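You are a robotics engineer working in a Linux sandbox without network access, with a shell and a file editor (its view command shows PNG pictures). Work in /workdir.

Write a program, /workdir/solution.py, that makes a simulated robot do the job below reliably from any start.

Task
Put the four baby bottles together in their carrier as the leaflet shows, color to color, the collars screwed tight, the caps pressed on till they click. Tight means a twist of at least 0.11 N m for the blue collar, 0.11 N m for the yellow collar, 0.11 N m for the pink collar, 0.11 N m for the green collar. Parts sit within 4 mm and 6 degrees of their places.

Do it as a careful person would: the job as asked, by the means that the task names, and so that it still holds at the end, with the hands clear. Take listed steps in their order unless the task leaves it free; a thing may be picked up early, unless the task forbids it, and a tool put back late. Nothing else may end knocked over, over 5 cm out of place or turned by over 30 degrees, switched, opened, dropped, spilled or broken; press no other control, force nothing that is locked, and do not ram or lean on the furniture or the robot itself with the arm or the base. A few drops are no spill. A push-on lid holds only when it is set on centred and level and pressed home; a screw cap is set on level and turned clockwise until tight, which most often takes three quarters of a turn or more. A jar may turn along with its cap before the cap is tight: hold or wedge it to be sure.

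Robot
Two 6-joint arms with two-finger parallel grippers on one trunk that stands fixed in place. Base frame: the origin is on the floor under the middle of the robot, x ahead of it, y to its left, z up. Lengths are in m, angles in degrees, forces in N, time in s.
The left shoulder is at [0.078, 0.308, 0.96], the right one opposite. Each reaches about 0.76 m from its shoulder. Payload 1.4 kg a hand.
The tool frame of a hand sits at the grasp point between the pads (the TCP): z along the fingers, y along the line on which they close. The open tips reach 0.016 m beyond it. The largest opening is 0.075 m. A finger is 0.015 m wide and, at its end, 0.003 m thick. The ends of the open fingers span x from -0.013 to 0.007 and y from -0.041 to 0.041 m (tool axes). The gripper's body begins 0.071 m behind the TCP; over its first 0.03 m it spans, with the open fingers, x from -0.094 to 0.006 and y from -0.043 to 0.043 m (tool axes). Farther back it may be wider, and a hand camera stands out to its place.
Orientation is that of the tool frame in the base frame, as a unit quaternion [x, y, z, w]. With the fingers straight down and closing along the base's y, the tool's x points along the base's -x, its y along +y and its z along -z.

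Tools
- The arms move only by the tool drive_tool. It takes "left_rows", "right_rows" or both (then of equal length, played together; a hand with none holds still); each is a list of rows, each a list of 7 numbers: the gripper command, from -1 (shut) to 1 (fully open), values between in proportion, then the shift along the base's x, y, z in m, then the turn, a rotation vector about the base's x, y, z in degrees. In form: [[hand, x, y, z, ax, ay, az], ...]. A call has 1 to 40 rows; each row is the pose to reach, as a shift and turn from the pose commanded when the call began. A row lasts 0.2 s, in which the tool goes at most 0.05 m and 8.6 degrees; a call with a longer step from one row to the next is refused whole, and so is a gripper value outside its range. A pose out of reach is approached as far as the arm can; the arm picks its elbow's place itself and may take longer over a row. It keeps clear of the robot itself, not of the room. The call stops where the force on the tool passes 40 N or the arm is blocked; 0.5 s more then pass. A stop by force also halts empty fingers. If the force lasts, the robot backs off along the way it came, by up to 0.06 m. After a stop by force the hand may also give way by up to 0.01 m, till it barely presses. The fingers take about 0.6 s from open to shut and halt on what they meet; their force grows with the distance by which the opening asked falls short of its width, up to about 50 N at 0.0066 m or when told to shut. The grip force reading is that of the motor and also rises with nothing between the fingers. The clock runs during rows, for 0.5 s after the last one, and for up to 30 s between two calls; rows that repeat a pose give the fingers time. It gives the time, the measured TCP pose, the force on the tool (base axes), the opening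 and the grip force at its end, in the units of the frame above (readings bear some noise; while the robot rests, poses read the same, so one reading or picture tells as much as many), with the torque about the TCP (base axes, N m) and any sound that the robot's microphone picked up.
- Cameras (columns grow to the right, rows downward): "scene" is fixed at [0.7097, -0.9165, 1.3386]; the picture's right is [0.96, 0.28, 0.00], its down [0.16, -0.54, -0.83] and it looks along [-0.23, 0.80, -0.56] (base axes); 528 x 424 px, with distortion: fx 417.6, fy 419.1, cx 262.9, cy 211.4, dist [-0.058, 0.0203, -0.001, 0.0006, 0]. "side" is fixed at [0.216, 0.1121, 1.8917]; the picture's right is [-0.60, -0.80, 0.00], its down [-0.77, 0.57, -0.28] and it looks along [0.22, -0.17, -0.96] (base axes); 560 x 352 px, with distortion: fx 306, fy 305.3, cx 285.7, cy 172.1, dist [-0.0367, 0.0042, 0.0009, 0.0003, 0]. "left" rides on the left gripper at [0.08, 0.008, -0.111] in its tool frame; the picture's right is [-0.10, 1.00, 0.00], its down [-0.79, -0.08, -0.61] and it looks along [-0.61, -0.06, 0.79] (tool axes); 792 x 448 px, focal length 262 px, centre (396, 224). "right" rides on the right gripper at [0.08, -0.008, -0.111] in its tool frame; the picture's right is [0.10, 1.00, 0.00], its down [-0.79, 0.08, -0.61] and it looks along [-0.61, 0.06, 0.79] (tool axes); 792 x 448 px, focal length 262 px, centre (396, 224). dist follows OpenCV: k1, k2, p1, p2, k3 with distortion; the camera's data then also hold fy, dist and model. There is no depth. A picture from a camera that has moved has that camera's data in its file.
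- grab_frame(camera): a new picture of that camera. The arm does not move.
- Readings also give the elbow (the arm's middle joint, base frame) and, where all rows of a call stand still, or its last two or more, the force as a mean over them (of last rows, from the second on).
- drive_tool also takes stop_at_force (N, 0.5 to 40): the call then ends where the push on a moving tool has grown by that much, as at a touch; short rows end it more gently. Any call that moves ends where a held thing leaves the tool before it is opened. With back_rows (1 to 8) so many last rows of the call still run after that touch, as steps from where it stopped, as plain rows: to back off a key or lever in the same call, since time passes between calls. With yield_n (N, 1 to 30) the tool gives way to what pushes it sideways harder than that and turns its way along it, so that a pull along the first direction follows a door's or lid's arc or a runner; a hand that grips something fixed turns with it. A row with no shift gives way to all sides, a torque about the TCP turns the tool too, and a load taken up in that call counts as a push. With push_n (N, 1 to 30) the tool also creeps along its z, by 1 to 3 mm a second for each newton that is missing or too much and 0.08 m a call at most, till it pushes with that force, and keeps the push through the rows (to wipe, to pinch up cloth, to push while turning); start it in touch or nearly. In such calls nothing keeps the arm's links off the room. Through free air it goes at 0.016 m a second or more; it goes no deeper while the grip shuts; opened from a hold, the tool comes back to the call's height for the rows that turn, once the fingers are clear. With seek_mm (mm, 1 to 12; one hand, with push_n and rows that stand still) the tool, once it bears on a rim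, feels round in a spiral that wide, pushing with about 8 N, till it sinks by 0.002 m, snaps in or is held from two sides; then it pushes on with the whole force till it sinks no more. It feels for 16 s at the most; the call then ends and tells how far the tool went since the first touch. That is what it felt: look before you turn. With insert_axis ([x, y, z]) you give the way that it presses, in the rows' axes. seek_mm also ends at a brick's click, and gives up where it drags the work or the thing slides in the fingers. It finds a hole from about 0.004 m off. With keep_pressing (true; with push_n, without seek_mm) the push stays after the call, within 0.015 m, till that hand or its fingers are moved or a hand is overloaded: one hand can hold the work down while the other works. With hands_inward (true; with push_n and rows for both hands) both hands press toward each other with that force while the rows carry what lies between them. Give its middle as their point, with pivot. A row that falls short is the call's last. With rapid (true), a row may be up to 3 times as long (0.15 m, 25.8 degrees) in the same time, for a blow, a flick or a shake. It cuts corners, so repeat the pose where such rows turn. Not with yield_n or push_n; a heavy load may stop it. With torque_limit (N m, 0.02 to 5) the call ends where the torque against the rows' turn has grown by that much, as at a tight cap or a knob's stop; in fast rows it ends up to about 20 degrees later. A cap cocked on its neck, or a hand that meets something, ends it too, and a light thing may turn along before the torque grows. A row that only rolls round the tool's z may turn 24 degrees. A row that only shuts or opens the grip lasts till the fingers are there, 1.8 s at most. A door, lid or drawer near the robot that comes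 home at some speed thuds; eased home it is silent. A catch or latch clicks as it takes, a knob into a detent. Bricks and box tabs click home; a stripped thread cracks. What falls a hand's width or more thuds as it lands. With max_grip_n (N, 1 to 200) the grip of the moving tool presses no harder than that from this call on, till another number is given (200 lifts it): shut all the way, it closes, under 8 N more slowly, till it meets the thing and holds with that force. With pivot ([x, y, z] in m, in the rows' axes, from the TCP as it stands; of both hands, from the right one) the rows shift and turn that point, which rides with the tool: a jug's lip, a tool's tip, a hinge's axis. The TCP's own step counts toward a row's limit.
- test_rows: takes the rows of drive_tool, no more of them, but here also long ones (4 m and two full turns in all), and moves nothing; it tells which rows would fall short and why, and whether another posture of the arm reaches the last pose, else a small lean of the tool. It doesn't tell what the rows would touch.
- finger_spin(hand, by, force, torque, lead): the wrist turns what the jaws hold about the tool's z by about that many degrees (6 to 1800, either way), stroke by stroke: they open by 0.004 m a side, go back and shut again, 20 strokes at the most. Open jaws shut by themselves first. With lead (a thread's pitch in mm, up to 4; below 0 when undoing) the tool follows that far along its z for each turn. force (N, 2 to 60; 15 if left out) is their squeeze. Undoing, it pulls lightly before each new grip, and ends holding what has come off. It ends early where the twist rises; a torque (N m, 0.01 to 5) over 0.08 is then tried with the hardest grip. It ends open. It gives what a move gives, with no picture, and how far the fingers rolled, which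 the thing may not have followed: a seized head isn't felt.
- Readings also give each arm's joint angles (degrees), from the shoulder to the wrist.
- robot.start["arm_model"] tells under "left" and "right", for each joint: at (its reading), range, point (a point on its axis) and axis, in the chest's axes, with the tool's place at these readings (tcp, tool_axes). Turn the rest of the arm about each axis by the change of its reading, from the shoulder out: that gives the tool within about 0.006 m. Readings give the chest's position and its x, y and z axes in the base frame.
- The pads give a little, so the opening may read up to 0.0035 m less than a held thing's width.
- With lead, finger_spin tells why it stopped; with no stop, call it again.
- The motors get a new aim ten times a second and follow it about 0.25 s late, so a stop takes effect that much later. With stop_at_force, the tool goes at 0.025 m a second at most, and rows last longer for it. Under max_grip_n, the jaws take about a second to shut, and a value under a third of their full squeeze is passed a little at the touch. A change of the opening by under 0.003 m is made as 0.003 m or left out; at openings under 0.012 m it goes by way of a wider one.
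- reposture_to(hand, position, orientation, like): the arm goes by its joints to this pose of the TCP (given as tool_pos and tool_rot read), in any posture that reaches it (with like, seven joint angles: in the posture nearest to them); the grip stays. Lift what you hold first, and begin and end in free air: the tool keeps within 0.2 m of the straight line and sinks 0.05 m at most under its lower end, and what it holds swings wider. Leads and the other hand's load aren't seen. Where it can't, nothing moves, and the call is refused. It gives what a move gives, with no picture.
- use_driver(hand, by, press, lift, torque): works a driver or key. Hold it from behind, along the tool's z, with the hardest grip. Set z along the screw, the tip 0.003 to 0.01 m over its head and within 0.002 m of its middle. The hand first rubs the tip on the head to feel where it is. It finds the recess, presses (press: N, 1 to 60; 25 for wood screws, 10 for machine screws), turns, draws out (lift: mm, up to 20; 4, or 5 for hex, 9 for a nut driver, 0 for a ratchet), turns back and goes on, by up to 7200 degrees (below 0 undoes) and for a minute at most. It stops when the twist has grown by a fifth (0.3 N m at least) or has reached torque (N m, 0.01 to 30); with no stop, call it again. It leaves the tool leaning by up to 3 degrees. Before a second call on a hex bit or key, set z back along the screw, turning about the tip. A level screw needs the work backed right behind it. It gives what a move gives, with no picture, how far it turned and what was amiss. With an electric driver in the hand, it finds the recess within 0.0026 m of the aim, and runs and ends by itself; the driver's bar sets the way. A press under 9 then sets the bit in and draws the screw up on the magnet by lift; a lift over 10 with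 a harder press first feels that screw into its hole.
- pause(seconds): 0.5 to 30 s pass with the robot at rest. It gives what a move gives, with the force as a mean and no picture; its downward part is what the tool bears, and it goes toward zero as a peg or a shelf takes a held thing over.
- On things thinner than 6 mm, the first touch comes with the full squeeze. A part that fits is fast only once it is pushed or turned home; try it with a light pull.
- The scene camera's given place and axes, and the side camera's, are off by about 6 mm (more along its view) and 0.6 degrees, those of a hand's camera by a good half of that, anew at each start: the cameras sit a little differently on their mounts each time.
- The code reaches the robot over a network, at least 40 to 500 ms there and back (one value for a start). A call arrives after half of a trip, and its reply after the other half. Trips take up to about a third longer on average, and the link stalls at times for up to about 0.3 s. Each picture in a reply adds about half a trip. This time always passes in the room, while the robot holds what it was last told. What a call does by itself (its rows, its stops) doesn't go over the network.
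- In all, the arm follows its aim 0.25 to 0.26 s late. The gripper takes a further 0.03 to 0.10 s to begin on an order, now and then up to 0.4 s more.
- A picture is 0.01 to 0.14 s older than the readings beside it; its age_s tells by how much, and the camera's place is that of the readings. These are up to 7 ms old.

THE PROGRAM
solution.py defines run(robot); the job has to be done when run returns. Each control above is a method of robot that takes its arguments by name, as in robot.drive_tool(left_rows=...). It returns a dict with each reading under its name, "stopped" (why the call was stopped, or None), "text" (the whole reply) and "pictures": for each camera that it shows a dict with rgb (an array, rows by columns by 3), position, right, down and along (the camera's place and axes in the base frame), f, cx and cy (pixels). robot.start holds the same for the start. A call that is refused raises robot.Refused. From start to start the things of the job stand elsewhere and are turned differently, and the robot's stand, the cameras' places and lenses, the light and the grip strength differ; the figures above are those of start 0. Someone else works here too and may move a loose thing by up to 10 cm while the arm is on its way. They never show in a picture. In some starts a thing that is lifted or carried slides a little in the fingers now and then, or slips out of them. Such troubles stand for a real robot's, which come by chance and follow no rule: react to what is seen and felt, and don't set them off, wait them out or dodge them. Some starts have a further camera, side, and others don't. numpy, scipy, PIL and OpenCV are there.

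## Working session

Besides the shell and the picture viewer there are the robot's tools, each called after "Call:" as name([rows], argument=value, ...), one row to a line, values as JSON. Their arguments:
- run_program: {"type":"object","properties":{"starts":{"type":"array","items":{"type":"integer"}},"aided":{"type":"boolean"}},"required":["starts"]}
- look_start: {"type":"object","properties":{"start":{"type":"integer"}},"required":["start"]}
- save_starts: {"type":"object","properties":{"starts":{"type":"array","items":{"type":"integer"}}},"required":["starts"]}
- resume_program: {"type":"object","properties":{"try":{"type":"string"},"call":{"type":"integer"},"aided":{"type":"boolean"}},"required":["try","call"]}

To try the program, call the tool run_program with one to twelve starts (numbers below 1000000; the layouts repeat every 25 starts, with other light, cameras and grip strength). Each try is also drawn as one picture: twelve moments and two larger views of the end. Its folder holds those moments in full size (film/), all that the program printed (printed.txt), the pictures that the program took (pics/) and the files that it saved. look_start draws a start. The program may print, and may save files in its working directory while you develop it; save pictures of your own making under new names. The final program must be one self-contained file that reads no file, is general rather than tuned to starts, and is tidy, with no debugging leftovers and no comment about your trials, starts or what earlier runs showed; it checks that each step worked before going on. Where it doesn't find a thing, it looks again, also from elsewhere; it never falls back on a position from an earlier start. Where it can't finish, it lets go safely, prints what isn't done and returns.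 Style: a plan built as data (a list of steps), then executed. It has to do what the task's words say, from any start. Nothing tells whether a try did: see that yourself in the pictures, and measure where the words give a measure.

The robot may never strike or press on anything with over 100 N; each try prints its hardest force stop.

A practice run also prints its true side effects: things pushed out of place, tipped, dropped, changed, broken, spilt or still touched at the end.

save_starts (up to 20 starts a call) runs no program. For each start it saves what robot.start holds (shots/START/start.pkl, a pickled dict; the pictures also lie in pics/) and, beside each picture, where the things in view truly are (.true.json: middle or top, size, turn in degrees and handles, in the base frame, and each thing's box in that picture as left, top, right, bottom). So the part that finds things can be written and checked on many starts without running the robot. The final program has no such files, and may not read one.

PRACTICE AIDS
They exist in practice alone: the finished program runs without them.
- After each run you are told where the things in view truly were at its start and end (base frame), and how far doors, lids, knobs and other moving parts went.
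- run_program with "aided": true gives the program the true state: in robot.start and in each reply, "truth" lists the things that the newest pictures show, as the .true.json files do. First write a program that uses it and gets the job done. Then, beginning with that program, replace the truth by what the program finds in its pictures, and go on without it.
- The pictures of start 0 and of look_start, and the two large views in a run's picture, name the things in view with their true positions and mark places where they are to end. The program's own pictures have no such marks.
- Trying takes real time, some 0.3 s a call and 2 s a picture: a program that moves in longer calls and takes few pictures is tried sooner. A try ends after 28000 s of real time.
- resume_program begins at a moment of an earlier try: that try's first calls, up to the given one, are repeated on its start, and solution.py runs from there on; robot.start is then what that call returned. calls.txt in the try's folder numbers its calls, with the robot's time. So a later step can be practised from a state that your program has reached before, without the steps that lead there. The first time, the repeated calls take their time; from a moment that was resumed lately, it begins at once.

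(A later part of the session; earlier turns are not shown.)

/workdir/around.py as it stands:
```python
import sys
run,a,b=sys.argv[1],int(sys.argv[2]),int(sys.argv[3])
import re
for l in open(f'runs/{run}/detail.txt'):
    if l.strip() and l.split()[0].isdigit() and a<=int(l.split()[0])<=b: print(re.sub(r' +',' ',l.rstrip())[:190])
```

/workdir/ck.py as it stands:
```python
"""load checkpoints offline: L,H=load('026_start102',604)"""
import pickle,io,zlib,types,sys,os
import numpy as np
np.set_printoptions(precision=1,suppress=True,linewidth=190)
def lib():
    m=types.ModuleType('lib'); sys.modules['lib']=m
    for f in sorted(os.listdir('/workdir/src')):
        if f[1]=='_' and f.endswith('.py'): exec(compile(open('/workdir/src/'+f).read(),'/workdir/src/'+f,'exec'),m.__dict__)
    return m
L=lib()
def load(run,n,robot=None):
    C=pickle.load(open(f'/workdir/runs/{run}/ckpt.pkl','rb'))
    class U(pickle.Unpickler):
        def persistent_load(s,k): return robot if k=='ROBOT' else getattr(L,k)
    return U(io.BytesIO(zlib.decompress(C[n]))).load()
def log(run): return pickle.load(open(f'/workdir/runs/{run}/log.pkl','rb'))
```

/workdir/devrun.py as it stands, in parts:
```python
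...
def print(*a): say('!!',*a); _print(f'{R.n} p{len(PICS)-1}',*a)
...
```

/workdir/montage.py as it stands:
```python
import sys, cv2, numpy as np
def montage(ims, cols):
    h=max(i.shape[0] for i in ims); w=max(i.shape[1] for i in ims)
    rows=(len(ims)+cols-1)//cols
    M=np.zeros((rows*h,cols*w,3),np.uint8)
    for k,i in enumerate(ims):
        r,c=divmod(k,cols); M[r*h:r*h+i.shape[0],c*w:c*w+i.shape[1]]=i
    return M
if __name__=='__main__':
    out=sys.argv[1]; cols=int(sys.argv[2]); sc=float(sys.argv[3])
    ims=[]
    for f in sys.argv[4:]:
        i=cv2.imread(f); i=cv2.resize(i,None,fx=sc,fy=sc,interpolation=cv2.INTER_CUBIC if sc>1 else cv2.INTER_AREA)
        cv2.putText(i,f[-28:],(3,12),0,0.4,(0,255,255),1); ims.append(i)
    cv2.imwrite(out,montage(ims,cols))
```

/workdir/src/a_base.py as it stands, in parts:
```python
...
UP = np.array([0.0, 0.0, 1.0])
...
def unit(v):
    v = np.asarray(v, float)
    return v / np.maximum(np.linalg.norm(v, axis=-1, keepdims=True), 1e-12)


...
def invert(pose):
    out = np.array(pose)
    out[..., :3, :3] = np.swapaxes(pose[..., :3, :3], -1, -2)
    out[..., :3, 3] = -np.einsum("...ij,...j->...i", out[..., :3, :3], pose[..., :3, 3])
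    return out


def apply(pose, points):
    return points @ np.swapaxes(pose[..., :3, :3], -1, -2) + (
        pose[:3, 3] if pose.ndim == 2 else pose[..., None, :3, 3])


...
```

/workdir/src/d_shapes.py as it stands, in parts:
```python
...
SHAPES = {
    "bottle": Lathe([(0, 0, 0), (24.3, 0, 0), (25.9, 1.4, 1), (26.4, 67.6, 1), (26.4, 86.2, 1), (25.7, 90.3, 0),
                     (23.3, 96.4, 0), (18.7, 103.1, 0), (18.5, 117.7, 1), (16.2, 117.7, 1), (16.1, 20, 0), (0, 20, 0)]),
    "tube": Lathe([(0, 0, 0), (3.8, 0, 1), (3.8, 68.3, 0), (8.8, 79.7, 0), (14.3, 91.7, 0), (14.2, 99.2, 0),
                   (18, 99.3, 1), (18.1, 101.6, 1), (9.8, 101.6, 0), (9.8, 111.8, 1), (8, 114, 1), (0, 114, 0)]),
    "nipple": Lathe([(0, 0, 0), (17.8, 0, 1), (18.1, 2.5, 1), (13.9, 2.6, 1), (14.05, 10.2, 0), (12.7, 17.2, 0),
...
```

```bash
cd /workdir && python around.py 029_start122 186 200 | cut -c1-170; echo; grep -n "take teal tube" runs/029_start*/detail.txt | sed 's/runs\///; s/detail.txt:[0-9]*://' | awk '{$3="";$2="";print}' | cut -c1-150 | sort -k8 | head -70; cat crop.py
```

```text
188 t339 p61 sight yellow bottle s0.56 n119 p1.01 d[ 0.8 -1.1 0.6] a0.1 T[-0.3 -0.5 0.5] tilt 0/0
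188 t339 p61 sits teal tube True s0.55 n95 miss[ 0. -0.1 1.1] a1.1 T[-0.2 0.5 2.1] tilt 1/0
188 t339 p61 CKPT put tube pink
188 t339 p61 take teal tube right cost5.6 w20 lean75 at[348.7 260.9 760.7] tilt82 lane[ 0. 0. 56.] open36
190 t344 p62 sight teal tube s0.75 n141 p0.96 d[2.1 0.1 0.2] a0.6 T[ 0.8 0.1 -0. ] tilt 82/82
193 t349 p62 slid miss[-0. -1.4 -0.7] F[-1.7 -2.7 2.8]
194 t352 p62 shut 0.3 f0.0 z775.1
194 t352 p62 !! Could not put the pink tube: the fingers did not get hold of the teal tube.
194 t352 p62 CLEAR
196 t355 p62 SURVEY

029_start139/268   take teal tube left cost5.7 w8 lean-105 at[214.3 240. 755.9] tilt87 lane[ 0. 0. 32.] open24
029_start130/183   take teal tube left cost5.8 w8 lean-105 at[220.1 473. 755.9] tilt87 lane[ 0. 0. 32.] open24
029_start124/209   take teal tube left cost3.8 w36 lean-113 at[307.4 66.3 751.7] tilt82 lane[ 0. 0. 88.] open52
029_start137/258   take teal tube left cost3.5 w20 lean-30 at[391.7 300.1 756.9] tilt77 lane[ 0. 0. 64.] open29
029_start126/202   take teal tube right cost1.1 w20 lean-30 at[503. 206.1 760.7] tilt82 lane[ 0. 0. 56.] open36
029_start139/284   take teal tube right cost1.0 w20 lean-38 at[372.8 249. 760.7] tilt82 lane[ 0. 0. 40.] open36
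029_start126/183   take teal tube right cost0.9 w20 lean-38 at[417.9 162.3 755.8] tilt87 lane[ 0. 0. 40.] open36
029_start122/286   take teal tube left cost0.9 w20 lean-38 at[467.5 57.9 751.7] tilt82 lane[ 0. 0. 40.] open36
029_start122/168   take teal tube right cost0.9 w20 lean-38 at[470.2 165.4 756. ] tilt87 lane[ 0. 0. 56.] open36
029_start123/208   take teal tube right cost2.0 w20 lean-38 at[494. 178. 757.2] tilt78 lane[ 0. 0. 56.] open36
029_start122/255   take teal tube left cost2.2 w20 lean-38 at[634.7 165.2 756.7] tilt77 lane[ 0. 0. 56.] open29
029_start130/148   take teal tube left cost1.4 w20 lean-52 at[320.1 488.7 760.7] tilt82 lane[ 0. 0. 56.] open36
029_start137/239   take teal tube left cost2.0 w20 lean-60 at[280.6 437.5 760.7] tilt82 lane[ 0. 0. 48.] open36
029_start139/246   take teal tube right cost4.9 w36 lean-60 at[301.4 113. 756.6] tilt88 lane[ 0. 0. 64.] open52
029_start124/190   take teal tube left cost2.1 w20 lean-60 at[505.7 225.4 760.7] tilt82 lane[ 0. 0. 40.] open36
029_start125/323   take teal tube left cost2.6 w20 lean-60 at[514.7 -86.3 751.7] tilt82 lane[ 0. 0. 48.] open36
029_start144/216   take teal tube left cost7.4 w20 lean-60 at[713.2 93.7 751.7] tilt82 lane[ 0. 0. 48.] open29
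029_start125/227   take teal tube left cost2.9 w36 lean-67 at[462.9 265.2 760.7] tilt82 lane[ 0. 0. 56.] open52
029_start126/221   take teal tube left cost5.6 w8 lean-75 at[214.5 174.2 751.7] tilt82 lane[ 0. 0. 64.] open24
029_start137/276   take teal tube left cost3.7 w36 lean-75 at[489.9 310. 755.8] tilt87 lane[ 0. 0. 64.] open52
029_start135/298   take teal tube left cost4.3 w36 lean-82 at[321.6 306.7 755.8] tilt87 lane[ 0. 0. 48.] open52
029_start122/272   take teal tube left cost2.8 w36 lean-82 at[346.8 292. 759.3] tilt84 lane[ 0. 0. 40.] open52
029_start130/220   take teal tube left cost6.6 w8 lean-90 at[268.6 410.3 760.7] tilt82 lane[ 0. 0. 48.] open24
029_start131/206   take teal tube left cost3.5 w36 lean-90 at[472.6 141.4 755.7] tilt87 lane[ 0. 0. 56.] open52
029_start128/370   take teal tube left cost6.9 w36 lean-90 at[617. 221.5 756.2] tilt88 lane[ 0. 0. 48.] open45
029_start128/334   take teal tube left cost3.4 w36 lean113 at[425.7 229.7 756. ] tilt87 lane[ 0. 0. 48.] open52
029_start135/206   take teal tube left cost3.3 w36 lean113 at[604.6 235. 751.7] tilt82 lane[ 0. 0. 48.] open52
029_start123/228   take teal tube left cost7.3 w8 lean128 at[538.6 782.6 751.7] tilt82 lane[ 0. 0. 32.] open24
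029_start135/208   take teal tube left cost3.1 w36 lean128 at[604.4 241.7 751.7] tilt82 lane[ 0. 0. 48.] open52
029_start139/208   take teal tube left cost0.1 w20 lean15 at[486.8 135.5 806. ] tilt0 lane[ 0. 0. 72.] open36
029_start122/150   take teal tube left cost0.2 w20 lean30 at[577.2 190.4 806. ] tilt0 lane[ 0. 0. 72.] open36
029_start126/237   take teal tube left cost0.4 w20 lean38 at[333.5 299.8 760.7] tilt82 lane[ 0. 0. 40.] open36
029_start144/171   take teal tube left cost1.1 w20 lean38 at[341.5 91.1 756.8] tilt77 lane[ 0. 0. 48.] open36
029_start135/187   take teal tube left cost1.8 w20 lean38 at[384.6 300.8 756.6] tilt77 lane[ 0. 0. 56.] open29
029_start124/225   take teal tube left cost0.6 w20 lean38 at[390.8 248.6 760.7] tilt82 lane[ 0. 0. 40.] open36
029_start125/189   take teal tube left cost0.6 w20 lean38 at[422.3 177. 758.8] tilt79 lane[ 0. 0. 64.] open36
029_start128/386   take teal tube left cost0.5 w20 lean38 at[436.6 398.7 760.7] tilt82 lane[ 0. 0. 40.] open36
029_start131/149   take teal tube left cost0.5 w20 lean38 at[447.4 254.1 760.7] tilt82 lane[ 0. 0. 64.] open36
029_start131/168   take teal tube left cost0.7 w20 lean45 at[326.8 235.8 759.6] tilt73 lane[ 0. 0. 40.] open36
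029_start125/167   take teal tube left cost0.7 w20 lean45 at[354.7 256.2 756. ] tilt87 lane[ 0. 0. 56.] open36
029_start123/246   take teal tube left cost0.5 w20 lean45 at[359.8 308. 760.7] tilt82 lane[ 0. 0. 40.] open36
029_start128/350   take teal tube left cost0.6 w20 lean45 at[363.9 182. 751.7] tilt82 lane[ 0. 0. 40.] open36
029_start130/165   take teal tube left cost0.6 w20 lean45 at[371.4 388.2 760.7] tilt82 lane[ 0. 0. 48.] open36
029_start144/150   take teal tube left cost0.6 w20 lean45 at[382. 336.7 756.2] tilt86 lane[ 0. 0. 56.] open36
029_start131/222   take teal tube left cost0.6 w20 lean45 at[412.3 301.3 760.7] tilt82 lane[ 0. 0. 40.] open36
029_start144/238   take teal tube left cost0.6 w20 lean45 at[450.3 244.6 760.7] tilt82 lane[ 0. 0. 40.] open36
029_start144/190   take teal tube right cost1.8 w36 lean45 at[475.2 122.6 760.7] tilt82 lane[ 0. 0. 56.] open52
029_start130/235   take teal tube left cost0.7 w20 lean45 at[491.4 105.2 751.7] tilt82 lane[ 0. 0. 40.] open36
029_start135/168   take teal tube left cost0.7 w20 lean45 at[512.5 399.3 760.7] tilt82 lane[ 0. 0. 40.] open36
029_start135/315   take teal tube left cost1.0 w20 lean45 at[542.3 53.1 751.7] tilt82 lane[ 0. 0. 40.] open36
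029_start124/169   take teal tube left cost0.7 w20 lean52 at[301. 256.8 756.6] tilt77 lane[ 0. 0. 32.] open36
029_start126/164   take teal tube left cost0.8 w20 lean52 at[385.4 386.6 756.6] tilt77 lane[ 0. 0. 40.] open36
029_start130/198   take teal tube left cost1.0 w20 lean52 at[483.4 173. 751.7] tilt82 lane[ 0. 0. 40.] open36
029_start135/277   take teal tube right cost1.6 w20 lean52 at[549.2 49.2 751.7] tilt82 lane[ 0. 0. 48.] open36
029_start128/296   take teal tube left cost0.9 w20 lean60 at[367.3 358.4 756.5] tilt77 lane[ 0. 0. 40.] open36
029_start125/207   take teal tube left cost2.3 w20 lean60 at[580.7 162.7 757.4] tilt78 lane[ 0. 0. 56.] open36
029_start123/188   take teal tube left cost1.3 w20 lean68 at[395.2 238.8 760.7] tilt82 lane[ 0. 0. 48.] open36
029_start137/219   take teal tube left cost1.5 w20 lean68 at[444.3 423.2 760.7] tilt82 lane[ 0. 0. 40.] open36
029_start131/186   take teal tube left cost1.9 w20 lean68 at[551.6 178.4 760.7] tilt82 lane[ 0. 0. 56.] open36
029_start123/169   take teal tube left cost0.0 w20 lean7 at[312.7 200.9 806. ] tilt0 lane[ 0. 0. 72.] open36
029_start128/315   take teal tube left cost1.4 w20 lean75 at[334.4 244.5 751.7] tilt82 lane[ 0. 0. 40.] open36
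029_start122/188   take teal tube right cost5.6 w20 lean75 at[348.7 260.9 760.7] tilt82 lane[ 0. 0. 56.] open36
029_start124/149   take teal tube left cost1.4 w20 lean75 at[415.5 261.7 760.7] tilt82 lane[ 0. 0. 40.] open36
029_start137/374   take teal tube left cost1.7 w20 lean75 at[521.6 153.5 751.7] tilt82 lane[ 0. 0. 40.] open36
029_start139/227   take teal tube left cost2.6 w20 lean90 at[353.1 114.1 755.8] tilt87 lane[ 0. 0. 64.] open36
029_start144/219   take teal tube left cost10.7 w8 lean98 at[714.5 90.4 751.6] tilt82 lane[ 0. 0. 40.] open17
"""crop.py OUT run:idx ... : the part of hand pictures between the fingers"""
import pickle,glob,cv2,sys
from montage import montage
ims=[]
for a in sys.argv[2:]:
    run,I=a.split(':')
    P,R=pickle.load(open(f'runs/{run}/log.pkl','rb')); F=sorted((f for f in glob.glob(f'runs/{run}/pics/*.png') if not f.split('/')[-1].startswith('000_')),key=lambda f:int(f.split('/')[-1].split('_')[0]))[-len(P):]
    for i in map(int,I.split(',')):
        im=cv2.imread(F[i]); c=cv2.resize(im[130:300,311:481],(400,400),interpolation=cv2.INTER_CUBIC); cv2.putText(c,f"{run[-3:]} {i} {P[i]['opening']*1e3:.1f} {P[i]['note']}",(3,14),0,.45,(0,255,255),1); ims.append(c)
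cv2.imwrite(sys.argv[1],montage(ims,4))
```

```bash
cd /workdir && cat full.py | head -30; python full.py 029_start122 tmp/a.png 62; python around.py 029_start122 196 256 | grep -v "sits\|sight" | cut -c1-200; python - <<'E'
from ck import *
P,R=log('029_start122')
for r in R:
    if 191<=r[0]<=195: o=r[3]; print(r[0],o['right_tool_pos'],o['right_joint angles'],o['right_gripper_width'],o['right_ft_force'])
for i in (62,63,64): print([ (t['name'],t['centre'],t['tilt']) for t in P[i]['truth'] if 'tube' in t['name']])
E
```

```text
"""full.py RUN OUT idx...: whole pictures with all things overlaid"""
from pics import *
P,R=load(sys.argv[1]); ims=[]
for i in map(int,sys.argv[3:]):
    e=P[i]; v=view(e); T=[L.Thing(*x) for x in e['all']]; im=v.rgb[...,::-1].copy()
    for t in T:
        p=L.apply(t.pose,L.visible_contour(v,t,T)[0])
        for a,b in v.project(p).clip(-99,9999): cv2.circle(im,(int(a*4),int(b*4)),2,(0,0,255),-1,cv2.LINE_AA,2)
    cv2.putText(im,f"{i} {e['note']}",(3,14),0,.45,(0,255,255),1); ims.append(im)
cv2.imwrite(sys.argv[2],montage(ims,2))
196 t355 p62 SURVEY
255 t439 p90 located ['teal tube [347. 292. 759.]']
255 t439 p90 CKPT put tube green
255 t439 p90 take teal tube left cost2.2 w20 lean-38 at[634.7 165.2 756.7] tilt77 lane[ 0. 0. 56.] open29
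191 [0.2841, 0.2487, 0.8035] [66.3, 49.4, 0.0, 100.0, -19.3, 70.9, -107.6] 0.036 [0.7, 0.7, 1.7]
192 [0.286, 0.2483, 0.804] [66.3, 49.4, 0.0, 99.6, -18.6, 71.3, -107.6] 0.036 [-1.1, -1.7, 1.3]
193 [0.2883, 0.2473, 0.787] [66.0, 52.0, 0.0, 99.6, -21.2, 71.0, -107.3] 0.036 [-1.7, -2.7, 2.8]
194 [0.2891, 0.2494, 0.7887] [65.9, 52.2, 0.0, 99.0, -21.3, 70.7, -107.3] 0.0003 [-1.1, -1.5, 1.4]
195 [0.2884, 0.25, 0.7892] [66.0, 52.2, 0.0, 99.0, -21.3, 70.7, -107.3] 0.0122 [0.0, -0.2, -0.6]
[('vent tube', [0.635, 0.165, 0.757], 77), ('vent tube', [0.35, 0.261, 0.761], 82), ('vent tube', [0.315, -0.076, 0.825], 0), ('vent tube', [0.316, -0.156, 0.825], 0)]
[('vent tube', [0.635, 0.165, 0.757], 77), ('vent tube', [0.348, 0.292, 0.759], 83), ('vent tube', [0.315, -0.076, 0.825], 0), ('vent tube', [0.316, -0.156, 0.825], 0)]
[('vent tube', [0.635, 0.165, 0.757], 77), ('vent tube', [0.348, 0.292, 0.759], 83), ('vent tube', [0.315, -0.076, 0.825], 0), ('vent tube', [0.316, -0.156, 0.825], 0)]
```

View /workdir/tmp/a.png

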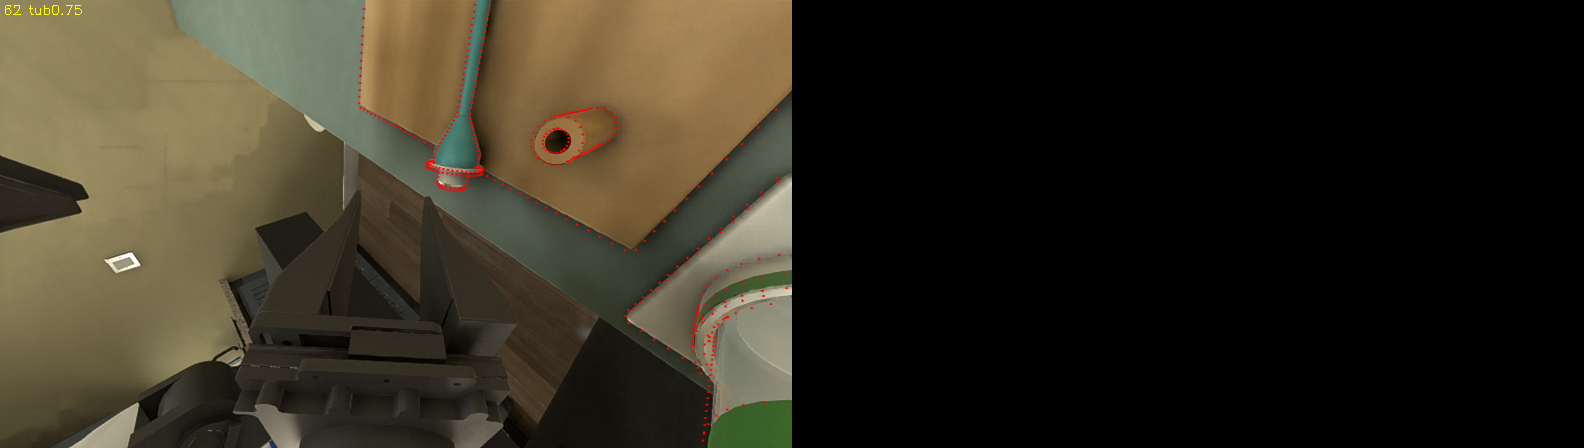

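```bash
cd /workdir && grep -n "thud\|fell\|does not" runs/029_start124/detail.txt | head; python around.py 029_start124 240 300 | cut -c1-160 | head -70; cat t55.py
```

```text
220:445 t883 p155    ## heard: thud
221:445 t883 p155 !! Could not put the pink nipple: something fell.
223:446 t887 p155    ## heard: thud, thud, thud, thud
224:446 t887 p155 !! Could not recover: something fell.
241 t503 p76 slid miss[ 0.1 -3.3 2.8] F[0.5 0.9 2.6]
244 t507 p77 sits teal tube True s0.59 n89 miss[-0.5 2. -0.7] a0.3 T[-2.8 -0.2 0.3] tilt 0/0
244 t507 p77 CKPT put nipple blue
244 t507 p77 take beige nipple right cost0.0 w28 lean0 at[ 338.2 -334.3 770. ] tilt0 lane[ 0. 0. 48.] open44
247 t514 p78 sight beige nipple s0.11 n122 p0.10 d[-0.3 -0.1 -0.1] a0.0 T[-18.1 24.7 -0.1] tilt 0/0
247 t514 p78 !! Could not put the blue nipple: the beige nipple is not where it was.
247 t514 p78 CLEAR
247 t514 p78 SURVEY
import re,glob,sys,numpy as np
out={}
for run in sorted(glob.glob('runs/'+sys.argv[1]+'_start*')):
    kind=None
    for l in open(run+'/detail.txt'):
        if ' take ' in l: lean=re.search(r'lean(\S+)',l)[1]
        if m:=re.search(r' lay \w+ (\w+) at\[(.*)\]',l): kind=m[1]; z=float(m[2].split()[-1]); seq=[]; seat=False
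        elif kind and 'sight' in l and not seq: seat=True
        elif kind and 'slid' in l: seq.append((l.split()[0],np.array(re.search(r'miss\[(.*?)\]',l)[1].split(),float)))
        elif kind and ('sits' in l or '!!' in l or 'CKPT' in l or ' take ' in l):
            if seat and seq: out.setdefault(kind,[]).append((run[5:8]+'/'+run[-3:],lean,seq,'FAIL' if '!!' in l else ''))
            kind=None
for kind,O in out.items():
    lat=np.array([np.hypot(*o[2][0][1][:2]) for o in O]); z=np.array([o[2][0][1][2]-4 for o in O])
    print(kind,len(O),'lateral pct',np.percentile(lat,[50,75,90]).round(1),'rise pct',np.percentile(z,[10,50,75,90]).round(1),'stirred',(z>2.2).sum())
    for o,a in zip(O,lat):
        if len(o[2])>1 or o[3] or a>3.5: print('   ',o[0],'lean',o[1],[(n,m.tolist()) for n,m in o[2]],o[3])
```

```bash
cd /workdir && sed -n 1,110p src/d_shapes.py
```

```text
# ---------------------------------------------------------------- solid shapes

class Lathe:
    """A body of revolution about z. Its section runs from the bottom over the outside to the top,
    as rows of radius, height (mm) and whether that ring shows as an edge."""

    CELL = 0.5 * MM
    RIM = 0.065

    def __init__(self, section):
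        section = np.array(section, float)
        self.corners, self.shows = section[:, :2] * MM, section[:, 2] > 0
        self.radius, self.height = self.corners.max(0)
        self.middle = np.array([0, 0, self.height / 2])
        self.reach = np.hypot(self.radius, self.height / 2)
        steps = np.roll(self.corners, -1, 0) - self.corners
        self.normals = unit(steps[:, ::-1] * [1, -1])
        counts = np.ceil(np.linalg.norm(steps, axis=1) / (3 * MM)).astype(int)
        counts[(self.corners[:, 0] == 0) & (steps[:, 0] == 0)] = 0
        self.face = np.repeat(np.arange(len(steps)), counts)
        share = np.concatenate([(np.arange(n) + 0.5) / max(n, 1) for n in counts])
        self.skin = self.corners[self.face] + share[:, None] * steps[self.face]
        grid = np.stack(np.meshgrid(np.arange(0, self.radius + self.RIM, self.CELL),
                                    np.arange(-self.RIM, self.height + self.RIM, self.CELL),
                                    indexing="ij"), -1)
        offsets, steps = grid[:, :, None] - self.corners[counts > 0], steps[counts > 0]
        along = np.clip((offsets * steps).sum(-1) / (steps ** 2).sum(-1), 0, 1)
        self.field = np.linalg.norm(offsets - along[..., None] * steps, axis=-1).min(-1)
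        inside = np.zeros(self.field.shape, np.uint8)
        polygon = (self.corners + [0, self.RIM])[:, ::-1] / self.CELL
        cv2.fillPoly(inside, [np.round(16 * polygon).astype(np.int32)], 1, shift=4)
        self.field[inside > 0] *= -1

    def distance(self, points):
        i = np.hypot(points[..., 0], points[..., 1]) / self.CELL + 0.5
        j = (points[..., 2] + self.RIM) / self.CELL + 0.5
        rows, columns = self.field.shape
        return self.field[np.minimum(i, rows - 1).astype(int), np.clip(j, 0, columns - 1).astype(int)]

    @staticmethod
    def spun(section, angle):
        """Points of the section, turned about the axis."""
        return np.stack(np.broadcast_arrays(section[..., 0] * np.cos(angle),
                                            section[..., 0] * np.sin(angle), section[..., 1]), -1)

    @cache
    def surface(self, spacing):
        """Points spread over the surface, and their normals."""
        points, normals = [], []
        for k in range(0, len(self.skin), max(1, round(spacing / (3 * MM)))):
            angles = np.linspace(0, 2 * np.pi, int(6.3 * self.skin[k, 0] / spacing) + 2, endpoint=False) + k
            points.append(self.spun(self.skin[k], angles))
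            normals.append(self.spun(self.normals[self.face[k]], angles))
        return np.concatenate(points), np.concatenate(normals)

    def contour(self, eye):
        """Points and directions of the edges and outlines that face an eye."""
        angle = np.linspace(0, 2 * np.pi, 40, endpoint=False)[:, None]
        rings = self.spun(self.corners, angle)
        facing = [((eye - rings) * self.spun(normals, angle)).sum(-1) > 0
                  for normals in (self.normals, np.roll(self.normals, 1, 0))]
        shown = (facing[0] != facing[1]) | (facing[0] & self.shows)
        shown &= (self.corners[:, 0] > 10 * MM) | (np.arange(40)[:, None] % 2 == 0)
        rings = rings[shown & (self.corners[:, 0] > 0)]
        points, directions = [rings], [unit(np.cross(UP, rings))]
        normals = self.normals[self.face]
        cosine = ((self.skin - [0, eye[2]]) * normals).sum(1) / (
            normals[:, 0] * np.hypot(eye[0], eye[1]) + 1e-12)
        limb = np.abs(cosine) < 1
        for side in (-1, 1):
            angle = np.arctan2(eye[1], eye[0]) + side * np.arccos(cosine[limb])
            points.append(self.spun(self.skin[limb], angle))
            directions.append(self.spun(normals[limb, ::-1] * [-1, 1], angle))
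        return np.concatenate(points), np.concatenate(directions)


class Tray:
    """A rectangular plate (mm) with a row of like bodies standing on it."""

    def __init__(self, size, body=None, places=()):
        self.half = np.array(size) * MM / 2
        self.body, self.places = body, np.reshape(places, (-1, 3)) * MM
        self.middle = self.half * UP
        self.reach = np.linalg.norm(self.half)
        corners = np.array([[-1, -1, 2], [1, -1, 2], [1, 1, 2], [-1, 1, 2]]) * self.half
        steps = np.roll(corners, -1, 0) - corners
        counts = (np.linalg.norm(steps, axis=1) / (6 * MM)).astype(int)
        self.rim = np.concatenate([corner + step * (np.arange(n)[:, None] + 0.5) / n
                                   for corner, step, n in zip(corners, steps, counts)])
        self.along = np.repeat(unit(steps), counts, 0)

    def distance(self, points):
        beyond = np.abs(points - self.middle) - self.half
        out = np.linalg.norm(np.maximum(beyond, 0), axis=-1) + np.minimum(beyond.max(-1), 0)
        for place in self.places:
            out = np.minimum(out, self.body.distance(points - place))
        return out

    @cache
    def surface(self, spacing):
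        x, y = (np.linspace(-h, h, int(2 * h / spacing) + 2) for h in self.half[:2] - 2 * MM)
        top = np.stack(np.meshgrid(x, y, 2 * self.half[2]), -1).reshape(-1, 3)
        points, normals = [top, self.rim], [np.tile(UP, (len(top), 1)), np.cross(self.along, UP)]
        for place in self.places:
            more = self.body.surface(min(spacing, 7 * MM))
            points.append(more[0] + place)
            normals.append(more[1])
        return np.concatenate(points), np.concatenate(normals)
```

```bash
cd /workdir && python around.py 029_start124 420 446 | cut -c1-160 | tail -22; sed -n 120,207p src/d_shapes.py | head -60; python t55.py 029 | cut -c1-200
```

```text
425 t839 p150 sight blue bottle s0.65 n160 p1.01 d[ 0.2 -1. -0. ] a0.1 T[ 0.2 -0.5 -2.3] tilt 0/0
425 t839 p150 sits beige nipple False s0.52 n124 miss[0.3 1.9 3.3] a0.5 T[-2.6 -0.3 1.1] tilt 1/0
427 t842 p151 sight blue bottle s0.52 n306 p1.00 d[-0.2 0.4 -0.4] a0.3 T[ 0. -0.1 -2.7] tilt 0/0
427 t842 p151 sits beige nipple True s0.45 n249 miss[-0. 2.3 3. ] a2.4 T[-2.8 0.1 0.4] tilt 2/0
427 t842 p151 CKPT put nipple pink
427 t842 p151 take beige nipple right cost0.2 w28 lean30 at[ 602.6 -197. 761. ] tilt0 lane[ 0. 0. 48.] open44
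429 t846 p152 sight beige nipple s0.61 n126 p1.00 d[ 0.5 -0.6 -0.2] a0.1 T[-0.9 -0.7 -0.2] tilt 0/0
432 t852 p152 slid miss[-0.8 0.3 0.4] F[0.4 0. 1. ]
433 t855 p152 shut 27.0 f5.4 z760.4
435 t857 p153 hold beige nipple s0.67 n82 p0.82 d[-2.1 -0. 2.3] a1.0 T[ 0.8 1.1 -1.7] tilt 1/1
435 t857 p153 lay beige nipple at[366.2 -81.6 869.5]
437 t860 p154 hold beige nipple s0.66 n80 p0.85 d[-0.2 -0.1 0.2] a1.7 T[-0.7 1.4 -1.8] tilt 2/1
437 t860 p154 sight pink bottle s0.58 n233 p0.97 d[-0.2 0.1 0.5] a0.1 T[-2.4 0.2 -0.1] tilt 0/0
439 t863 p155 hold beige nipple s0.64 n77 p0.85 d[-0.6 0.1 1. ] a3.6 T[ 1.3 1.4 -1.7] tilt 3/1
439 t863 p155 sight pink bottle s0.60 n190 p0.98 d[ 0.7 -0.5 0.6] a0.1 T[-1.7 -0.2 0.5] tilt 0/0
442 t870 p155 slid miss[11.4 8.4 13. ] F[0.4 0.5 4.9]
445 t883 p155 ## heard: thud
445 t883 p155 !! Could not put the pink nipple: something fell.
445 t883 p155 CLEAR
446 t887 p155 ## heard: thud, thud, thud, thud
446 t887 p155 !! Could not recover: something fell.
446 t887 p155 CLEAR


WELL = Lathe([(27.5, 0, 0), (31.7, 0, 0), (31.7, 17, 1), (31.7, 27, 1), (31.5, 30, 1), (28.5, 30, 1), (27.5, 27, 0)])
SHAPES = {
    "bottle": Lathe([(0, 0, 0), (24.3, 0, 0), (25.9, 1.4, 1), (26.4, 67.6, 1), (26.4, 86.2, 1), (25.7, 90.3, 0),
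                     (23.3, 96.4, 0), (18.7, 103.1, 0), (18.5, 117.7, 1), (16.2, 117.7, 1), (16.1, 20, 0), (0, 20, 0)]),
    "tube": Lathe([(0, 0, 0), (3.8, 0, 1), (3.8, 68.3, 0), (8.8, 79.7, 0), (14.3, 91.7, 0), (14.2, 99.2, 0),
                   (18, 99.3, 1), (18.1, 101.6, 1), (9.8, 101.6, 0), (9.8, 111.8, 1), (8, 114, 1), (0, 114, 0)]),
    "nipple": Lathe([(0, 0, 0), (17.8, 0, 1), (18.1, 2.5, 1), (13.9, 2.6, 1), (14.05, 10.2, 0), (12.7, 17.2, 0),
                     (8.45, 23.5, 0), (5.4, 28.4, 0), (5.4, 37.6, 0), (3.5, 41, 0), (0, 42, 0)]),
    "collar": Lathe([(19.4, 0, 1), (24.25, 0, 1), (24.25, 12.2, 0), (21.3, 13.1, 0), (21.6, 17.1, 0), (21.1, 18.8, 1),
                     (14.2, 18.8, 1), (14.2, 17, 0), (19.4, 17, 0)]),
    "cap": Lathe([(21.8, 0, 1), (23.55, 0, 1), (22.75, 20, 0), (21.15, 40, 0), (19.1, 45.4, 0), (17.6, 47.6, 1),
                  (0, 50, 0), (0, 44, 0), (16.8, 42, 0)]),
    "well": WELL,
    "carrier": Tray((330, 90, 6), WELL, [(x, 0, 6) for x in (-123, -41, 41, 123)]),
    "board": Tray((320, 240, 9)),
    "leaflet": Tray((420, 300, 2)),
    "peg": Lathe([(0, 0, 0), (9, 0, 0), (9, 45, 1), (4.5, 45, 1), (4.5, 2, 0), (0, 2, 0)]),
}
PEG_PLACES = shift(np.array([-113, -38, 38, 113]) * MM, -74 * MM, 9 * MM)
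PARTS = ("bottle", "tube", "nipple", "collar", "cap")


@dataclass(eq=False)
class Thing:
    """A part or a piece of the workplace, with its pose (origin at the middle of its foot)."""
    kind: str
    colour: str
    pose: np.ndarray = None
    worth: float = 0.0
    clicked: bool = False

    @property
    def shape(self):
        return SHAPES[self.kind]

    @property
    def middle(self):
        return apply(self.pose, self.shape.middle)

    @property
    def tilt(self):
        return angle_between(self.pose[:3, 2], UP)

    def __str__(self):
        return f"{self.colour} {self.kind}"


# ---------------------------------------------------------------- the hand (tool axes)

def block(*levels):
    """Corners of a convex block, from levels of z, x from, x to, y from and y to (mm)."""
    return MM * np.array([(x, y, level[0]) for level in levels for x in level[1:3] for y in level[3:]])


FINGER = (block((16.5, -5.5, 6.3, 0, 2.5), (-12, -30, 6.3, 0, 8)),
          block((-12, -30, 6.3, 0, 8), (-38, -54, 6.3, 0, 19)),
          block((-38, -54, 6.3, 0, 19), (-52, -88, 6.3, 0, 24), (-70, -88, 6.3, 0, 24)))
PALM = (block((-62, -94, 6.3, -38, 38), (-88, -94, 6.3, -44, 44)),
bottle 48 lateral pct [1.4 2.4 3. ] rise pct [-0.7  0.1  0.7  1.2] stirred 1
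    029/124 lean 52 [('92', [-1.7, -3.5, 3.5])] 
    029/131 lean 52 [('92', [3.2, -2.3, 4.1])] 
tube 50 lateral pct [2.4 3.3 3.8] rise pct [-1.7 -0.3  0.7  2.1] stirred 5
    029/123 lean 45 [('261', [-0.8, -3.5, 3.5])] 
    029/124 lean 52 [('185', [2.1, -3.5, 3.6])] 
    029/125 lean -67 [('241', [0.7, -1.1, 11.3]), ('247', [0.7, -2.0, 13.0]), ('254', [0.3, -1.7, 12.5])] FAIL
    029/126 lean 52 [('178', [4.0, -1.1, 3.6])] 
    029/130 lean 45 [('180', [3.8, -0.3, 3.4])] 
    029/130 lean 52 [('215', [1.3, -3.4, 3.5])] 
    029/131 lean 68 [('201', [3.8, -0.1, 4.1])] 
    029/135 lean 45 [('184', [3.6, 3.2, 4.3])] 
    029/137 lean -75 [('292', [-1.3, -0.1, 15.5]), ('299', [-0.0, -0.4, 15.5]), ('306', [-2.5, 0.2, 14.7])] FAIL
    029/144 lean 45 [('209', [3.7, 3.8, 6.5])] 
    029/144 lean 45 [('253', [7.1, -2.8, -3.3])] 
nipple 45 lateral pct [1.4 1.9 3.5] rise pct [-1.6  0.1  0.8  2.7] stirred 6
    029/124 lean 30 [('442', [11.4, 8.4, 13.0])] FAIL
    029/126 lean 45 [('309', [4.6, 8.2, 7.1])] 
    029/131 lean 38 [('482', [1.1, 3.5, 4.1])] 
    029/131 lean 60 [('632', [3.7, 1.1, 4.8])] 
    029/135 lean 45 [('527', [6.1, 8.5, 16.7])] 
collar 36 lateral pct [1.4 2.5 4.4] rise pct [-2.2  0.2  1.3  5.6] stirred 7
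    029/122 lean 23 [('726', [3.8, 2.8, 13.3])] 
    029/122 lean 15 [('803', [2.9, 2.1, 4.4])] 
    029/128 lean 52 [('701', [6.7, 5.5, 13.3]), ('708', [4.9, 5.0, 15.6]), ('715', [3.9, 0.9, 9.7])] FAIL
    029/128 lean 38 [('799', [7.1, -2.9, 14.1]), ('806', [1.5, -1.5, 4.0])] 
    029/131 lean 68 [('854', [3.6, 1.7, 5.0])] 
    029/137 lean 38 [('483', [7.6, 5.7, 11.8])] 
cap 37 lateral pct [1.7 3.9 5.3] rise pct [-2.3 -0.9  2.1  2.9] stirred 9
    029/122 lean 38 [('896', [2.5, 2.5, 2.8])] 
    029/123 lean 30 [('913', [3.6, 4.8, 6.7])] 
    029/125 lean 45 [('731', [3.8, 1.8, 5.6])] 
    029/128 lean 38 [('936', [6.5, 5.5, 8.0])] 
    029/128 lean 52 [('967', [1.6, 3.5, 1.9])] 
    029/130 lean 45 [('763', [3.6, -2.1, 6.1])] 
    029/130 lean -30 [('821', [4.1, -1.5, 6.4]), ('828', [2.7, 5.1, 11.8]), ('835', [5.4, 3.6, 12.9])] FAIL
    029/131 lean 23 [('1002', [4.9, -0.2, 5.2])] 
    029/135 lean 30 [('927', [6.5, -5.7, 6.9])] 
    029/135 lean -15 [('956', [1.1, -0.4, 6.7]), ('963', [1.9, -0.6, 6.2])] 
    029/137 lean 38 [('763', [3.3, 2.3, 3.5])] 
    029/137 lean 30 [('792', [2.4, 3.1, 6.9])] 
    029/137 lean 7 [('936', [-0.6, 0.3, 8.1]), ('943', [-0.1, -1.2, 1.9])] 
    029/144 lean 30 [('837', [8.0, 2.7, 8.6]), ('844', [7.5, 0.8, 9.1])] 
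```

```bash
cd /workdir && cat t56.py; cat > t58.py <<'E'
"""relative lateral error at the last aim, as a function of how much of the along-ray hold correction is kept"""
from ck import *
from lib import *
import glob
rows={}
for run in sorted(glob.glob('runs/02[89]_start*')):
    try: P,R=log(run[5:])
    except Exception as e: continue
    first=None
    for i,p in enumerate(P):
        F=p.get('fits') or []
        if not F or not F[0]['held']: first=None; continue
        tool=p['pose']@invert(p['mount']); kind,colour,pose0=F[0]['thing']
        if kind=='carrier': continue
        mid=SHAPES[kind].middle
        if first is None: first=apply(invert(tool)@pose0,mid)
        last=i+1>=len(P) or not (P[i+1].get('fits') and P[i+1]['fits'][0]['held'])
        if not last or len(F)<2 or F[1]['thing'][0]!='bottle': continue
        m=apply(F[0]['pose'],mid); ray=unit(m-p['pose'][:3,3]); prior=apply(tool,first)
        def T(k,x):
            c=[np.array(t['centre']) for t in p['truth'] if k in t['name'].split()[-1]]
            if not c: return None
            d=min((x-t for t in c),key=np.linalg.norm); return d if np.linalg.norm(d)<.012 else None
        a=T(kind,m); b=T('bottle',apply(F[1]['pose'],SHAPES['bottle'].middle))
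        if a is None or b is None: continue
        h=unit(ray*[1,1,0]); rows.setdefault(kind,[]).append([(m-prior)@ray*1e3,a@ray*1e3,(a-b)@h*1e3,ray@h,(a-b)@np.cross(UP,h)*1e3,b@h*1e3,a@h*1e3])
for k,r in rows.items():
    r=np.array(r); print(k,len(r),'corr along ray mean %.1f sd %.1f'%(r[:,0].mean(),r[:,0].std()),'err ray mean %.1f sd %.1f'%(r[:,1].mean(),r[:,1].std()),'base h %.1f %.1f load h %.1f %.1f'%(r[:,5].mean(),r[:,5].std(),r[:,6].mean(),r[:,6].std()),'across %.1f %.1f'%(r[:,4].mean(),r[:,4].std()))
    for al in (0,.25,.5,.75,1):
        e=r[:,2]-al*r[:,0].clip(-3,3)*r[:,3]; print('   undo',al,'mean %.2f rms %.2f p90 %.2f'%(e.mean(),np.sqrt((e**2).mean()),np.percentile(abs(e),90)))
E
python t58.py
```

```text
from ck import *
rows=pickle.load(open('/tmp/holds.pkl','rb'))
for kind in L.PARTS:
    out=[]
    for run,seq in rows:
        for s in seq[2:3]:
            if s['kind']!=kind or s['eb'] is None: continue
            R3=s['tool'][:3,:3]; m=L.apply(s['fit'],L.SHAPES[kind].middle); ray=R3@L.unit(m-s['eye']); h=L.unit(ray*[1,1,0]); side=np.cross(L.UP,h)
            el=np.degrees(np.arccos(-ray[2])); e=s['e'] if s['e'] is not None else np.full(3,np.nan)
            out.append([el,(e-s['eb'])@h*1e3,(e-s['eb'])@side*1e3,(e-s['eb'])[2]*1e3,e@h*1e3,s['eb']@h*1e3])
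    o=np.array(out); print(kind)
    for a,b in ((0,45),(45,65),(65,85),(85,130)):
        k=(o[:,0]>=a)&(o[:,0]<b)&np.isfinite(o[:,1])
        if k.any(): print('  ray angle',a,b,'n',k.sum(),'along,side,z,load,base mean',o[k,1:].mean(0),'sd',o[k,1:].std(0))
tube 60 corr along ray mean 1.7 sd 1.7 err ray mean 1.3 sd 1.0 base h -0.3 0.7 load h 1.1 1.1 across -0.0 0.6
   undo 0 mean 1.42 rms 1.71 p90 2.43
   undo 0.25 mean 1.10 rms 1.41 p90 2.07
   undo 0.5 mean 0.78 rms 1.19 p90 1.94
   undo 0.75 mean 0.45 rms 1.09 p90 1.79
   undo 1 mean 0.13 rms 1.14 p90 1.75
nipple 78 corr along ray mean 0.3 sd 2.3 err ray mean -0.7 sd 1.9 base h -0.2 0.7 load h -0.7 1.5 across -0.1 0.5
   undo 0 mean -0.48 rms 1.58 p90 2.17
   undo 0.25 mean -0.55 rms 1.39 p90 2.18
   undo 0.5 mean -0.63 rms 1.28 p90 2.00
   undo 0.75 mean -0.70 rms 1.28 p90 2.11
   undo 1 mean -0.77 rms 1.37 p90 2.38
collar 32 corr along ray mean 1.4 sd 1.0 err ray mean 0.9 sd 0.9 base h -0.3 0.9 load h 0.3 0.7 across 0.0 0.6
   undo 0 mean 0.55 rms 1.08 p90 1.88
   undo 0.25 mean 0.31 rms 0.94 p90 1.59
   undo 0.5 mean 0.07 rms 0.89 p90 1.33
   undo 0.75 mean -0.17 rms 0.92 p90 1.52
   undo 1 mean -0.40 rms 1.04 p90 1.75
cap 15 corr along ray mean 1.3 sd 1.5 err ray mean 0.3 sd 0.7 base h -0.3 0.5 load h -0.4 0.8 across -0.1 0.5
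   undo 0 mean -0.06 rms 0.93 p90 1.50
   undo 0.25 mean -0.30 rms 0.89 p90 1.49
   undo 0.5 mean -0.54 rms 0.96 p90 1.68
   undo 0.75 mean -0.78 rms 1.12 p90 1.88
   undo 1 mean -1.02 rms 1.33 p90 2.10
```

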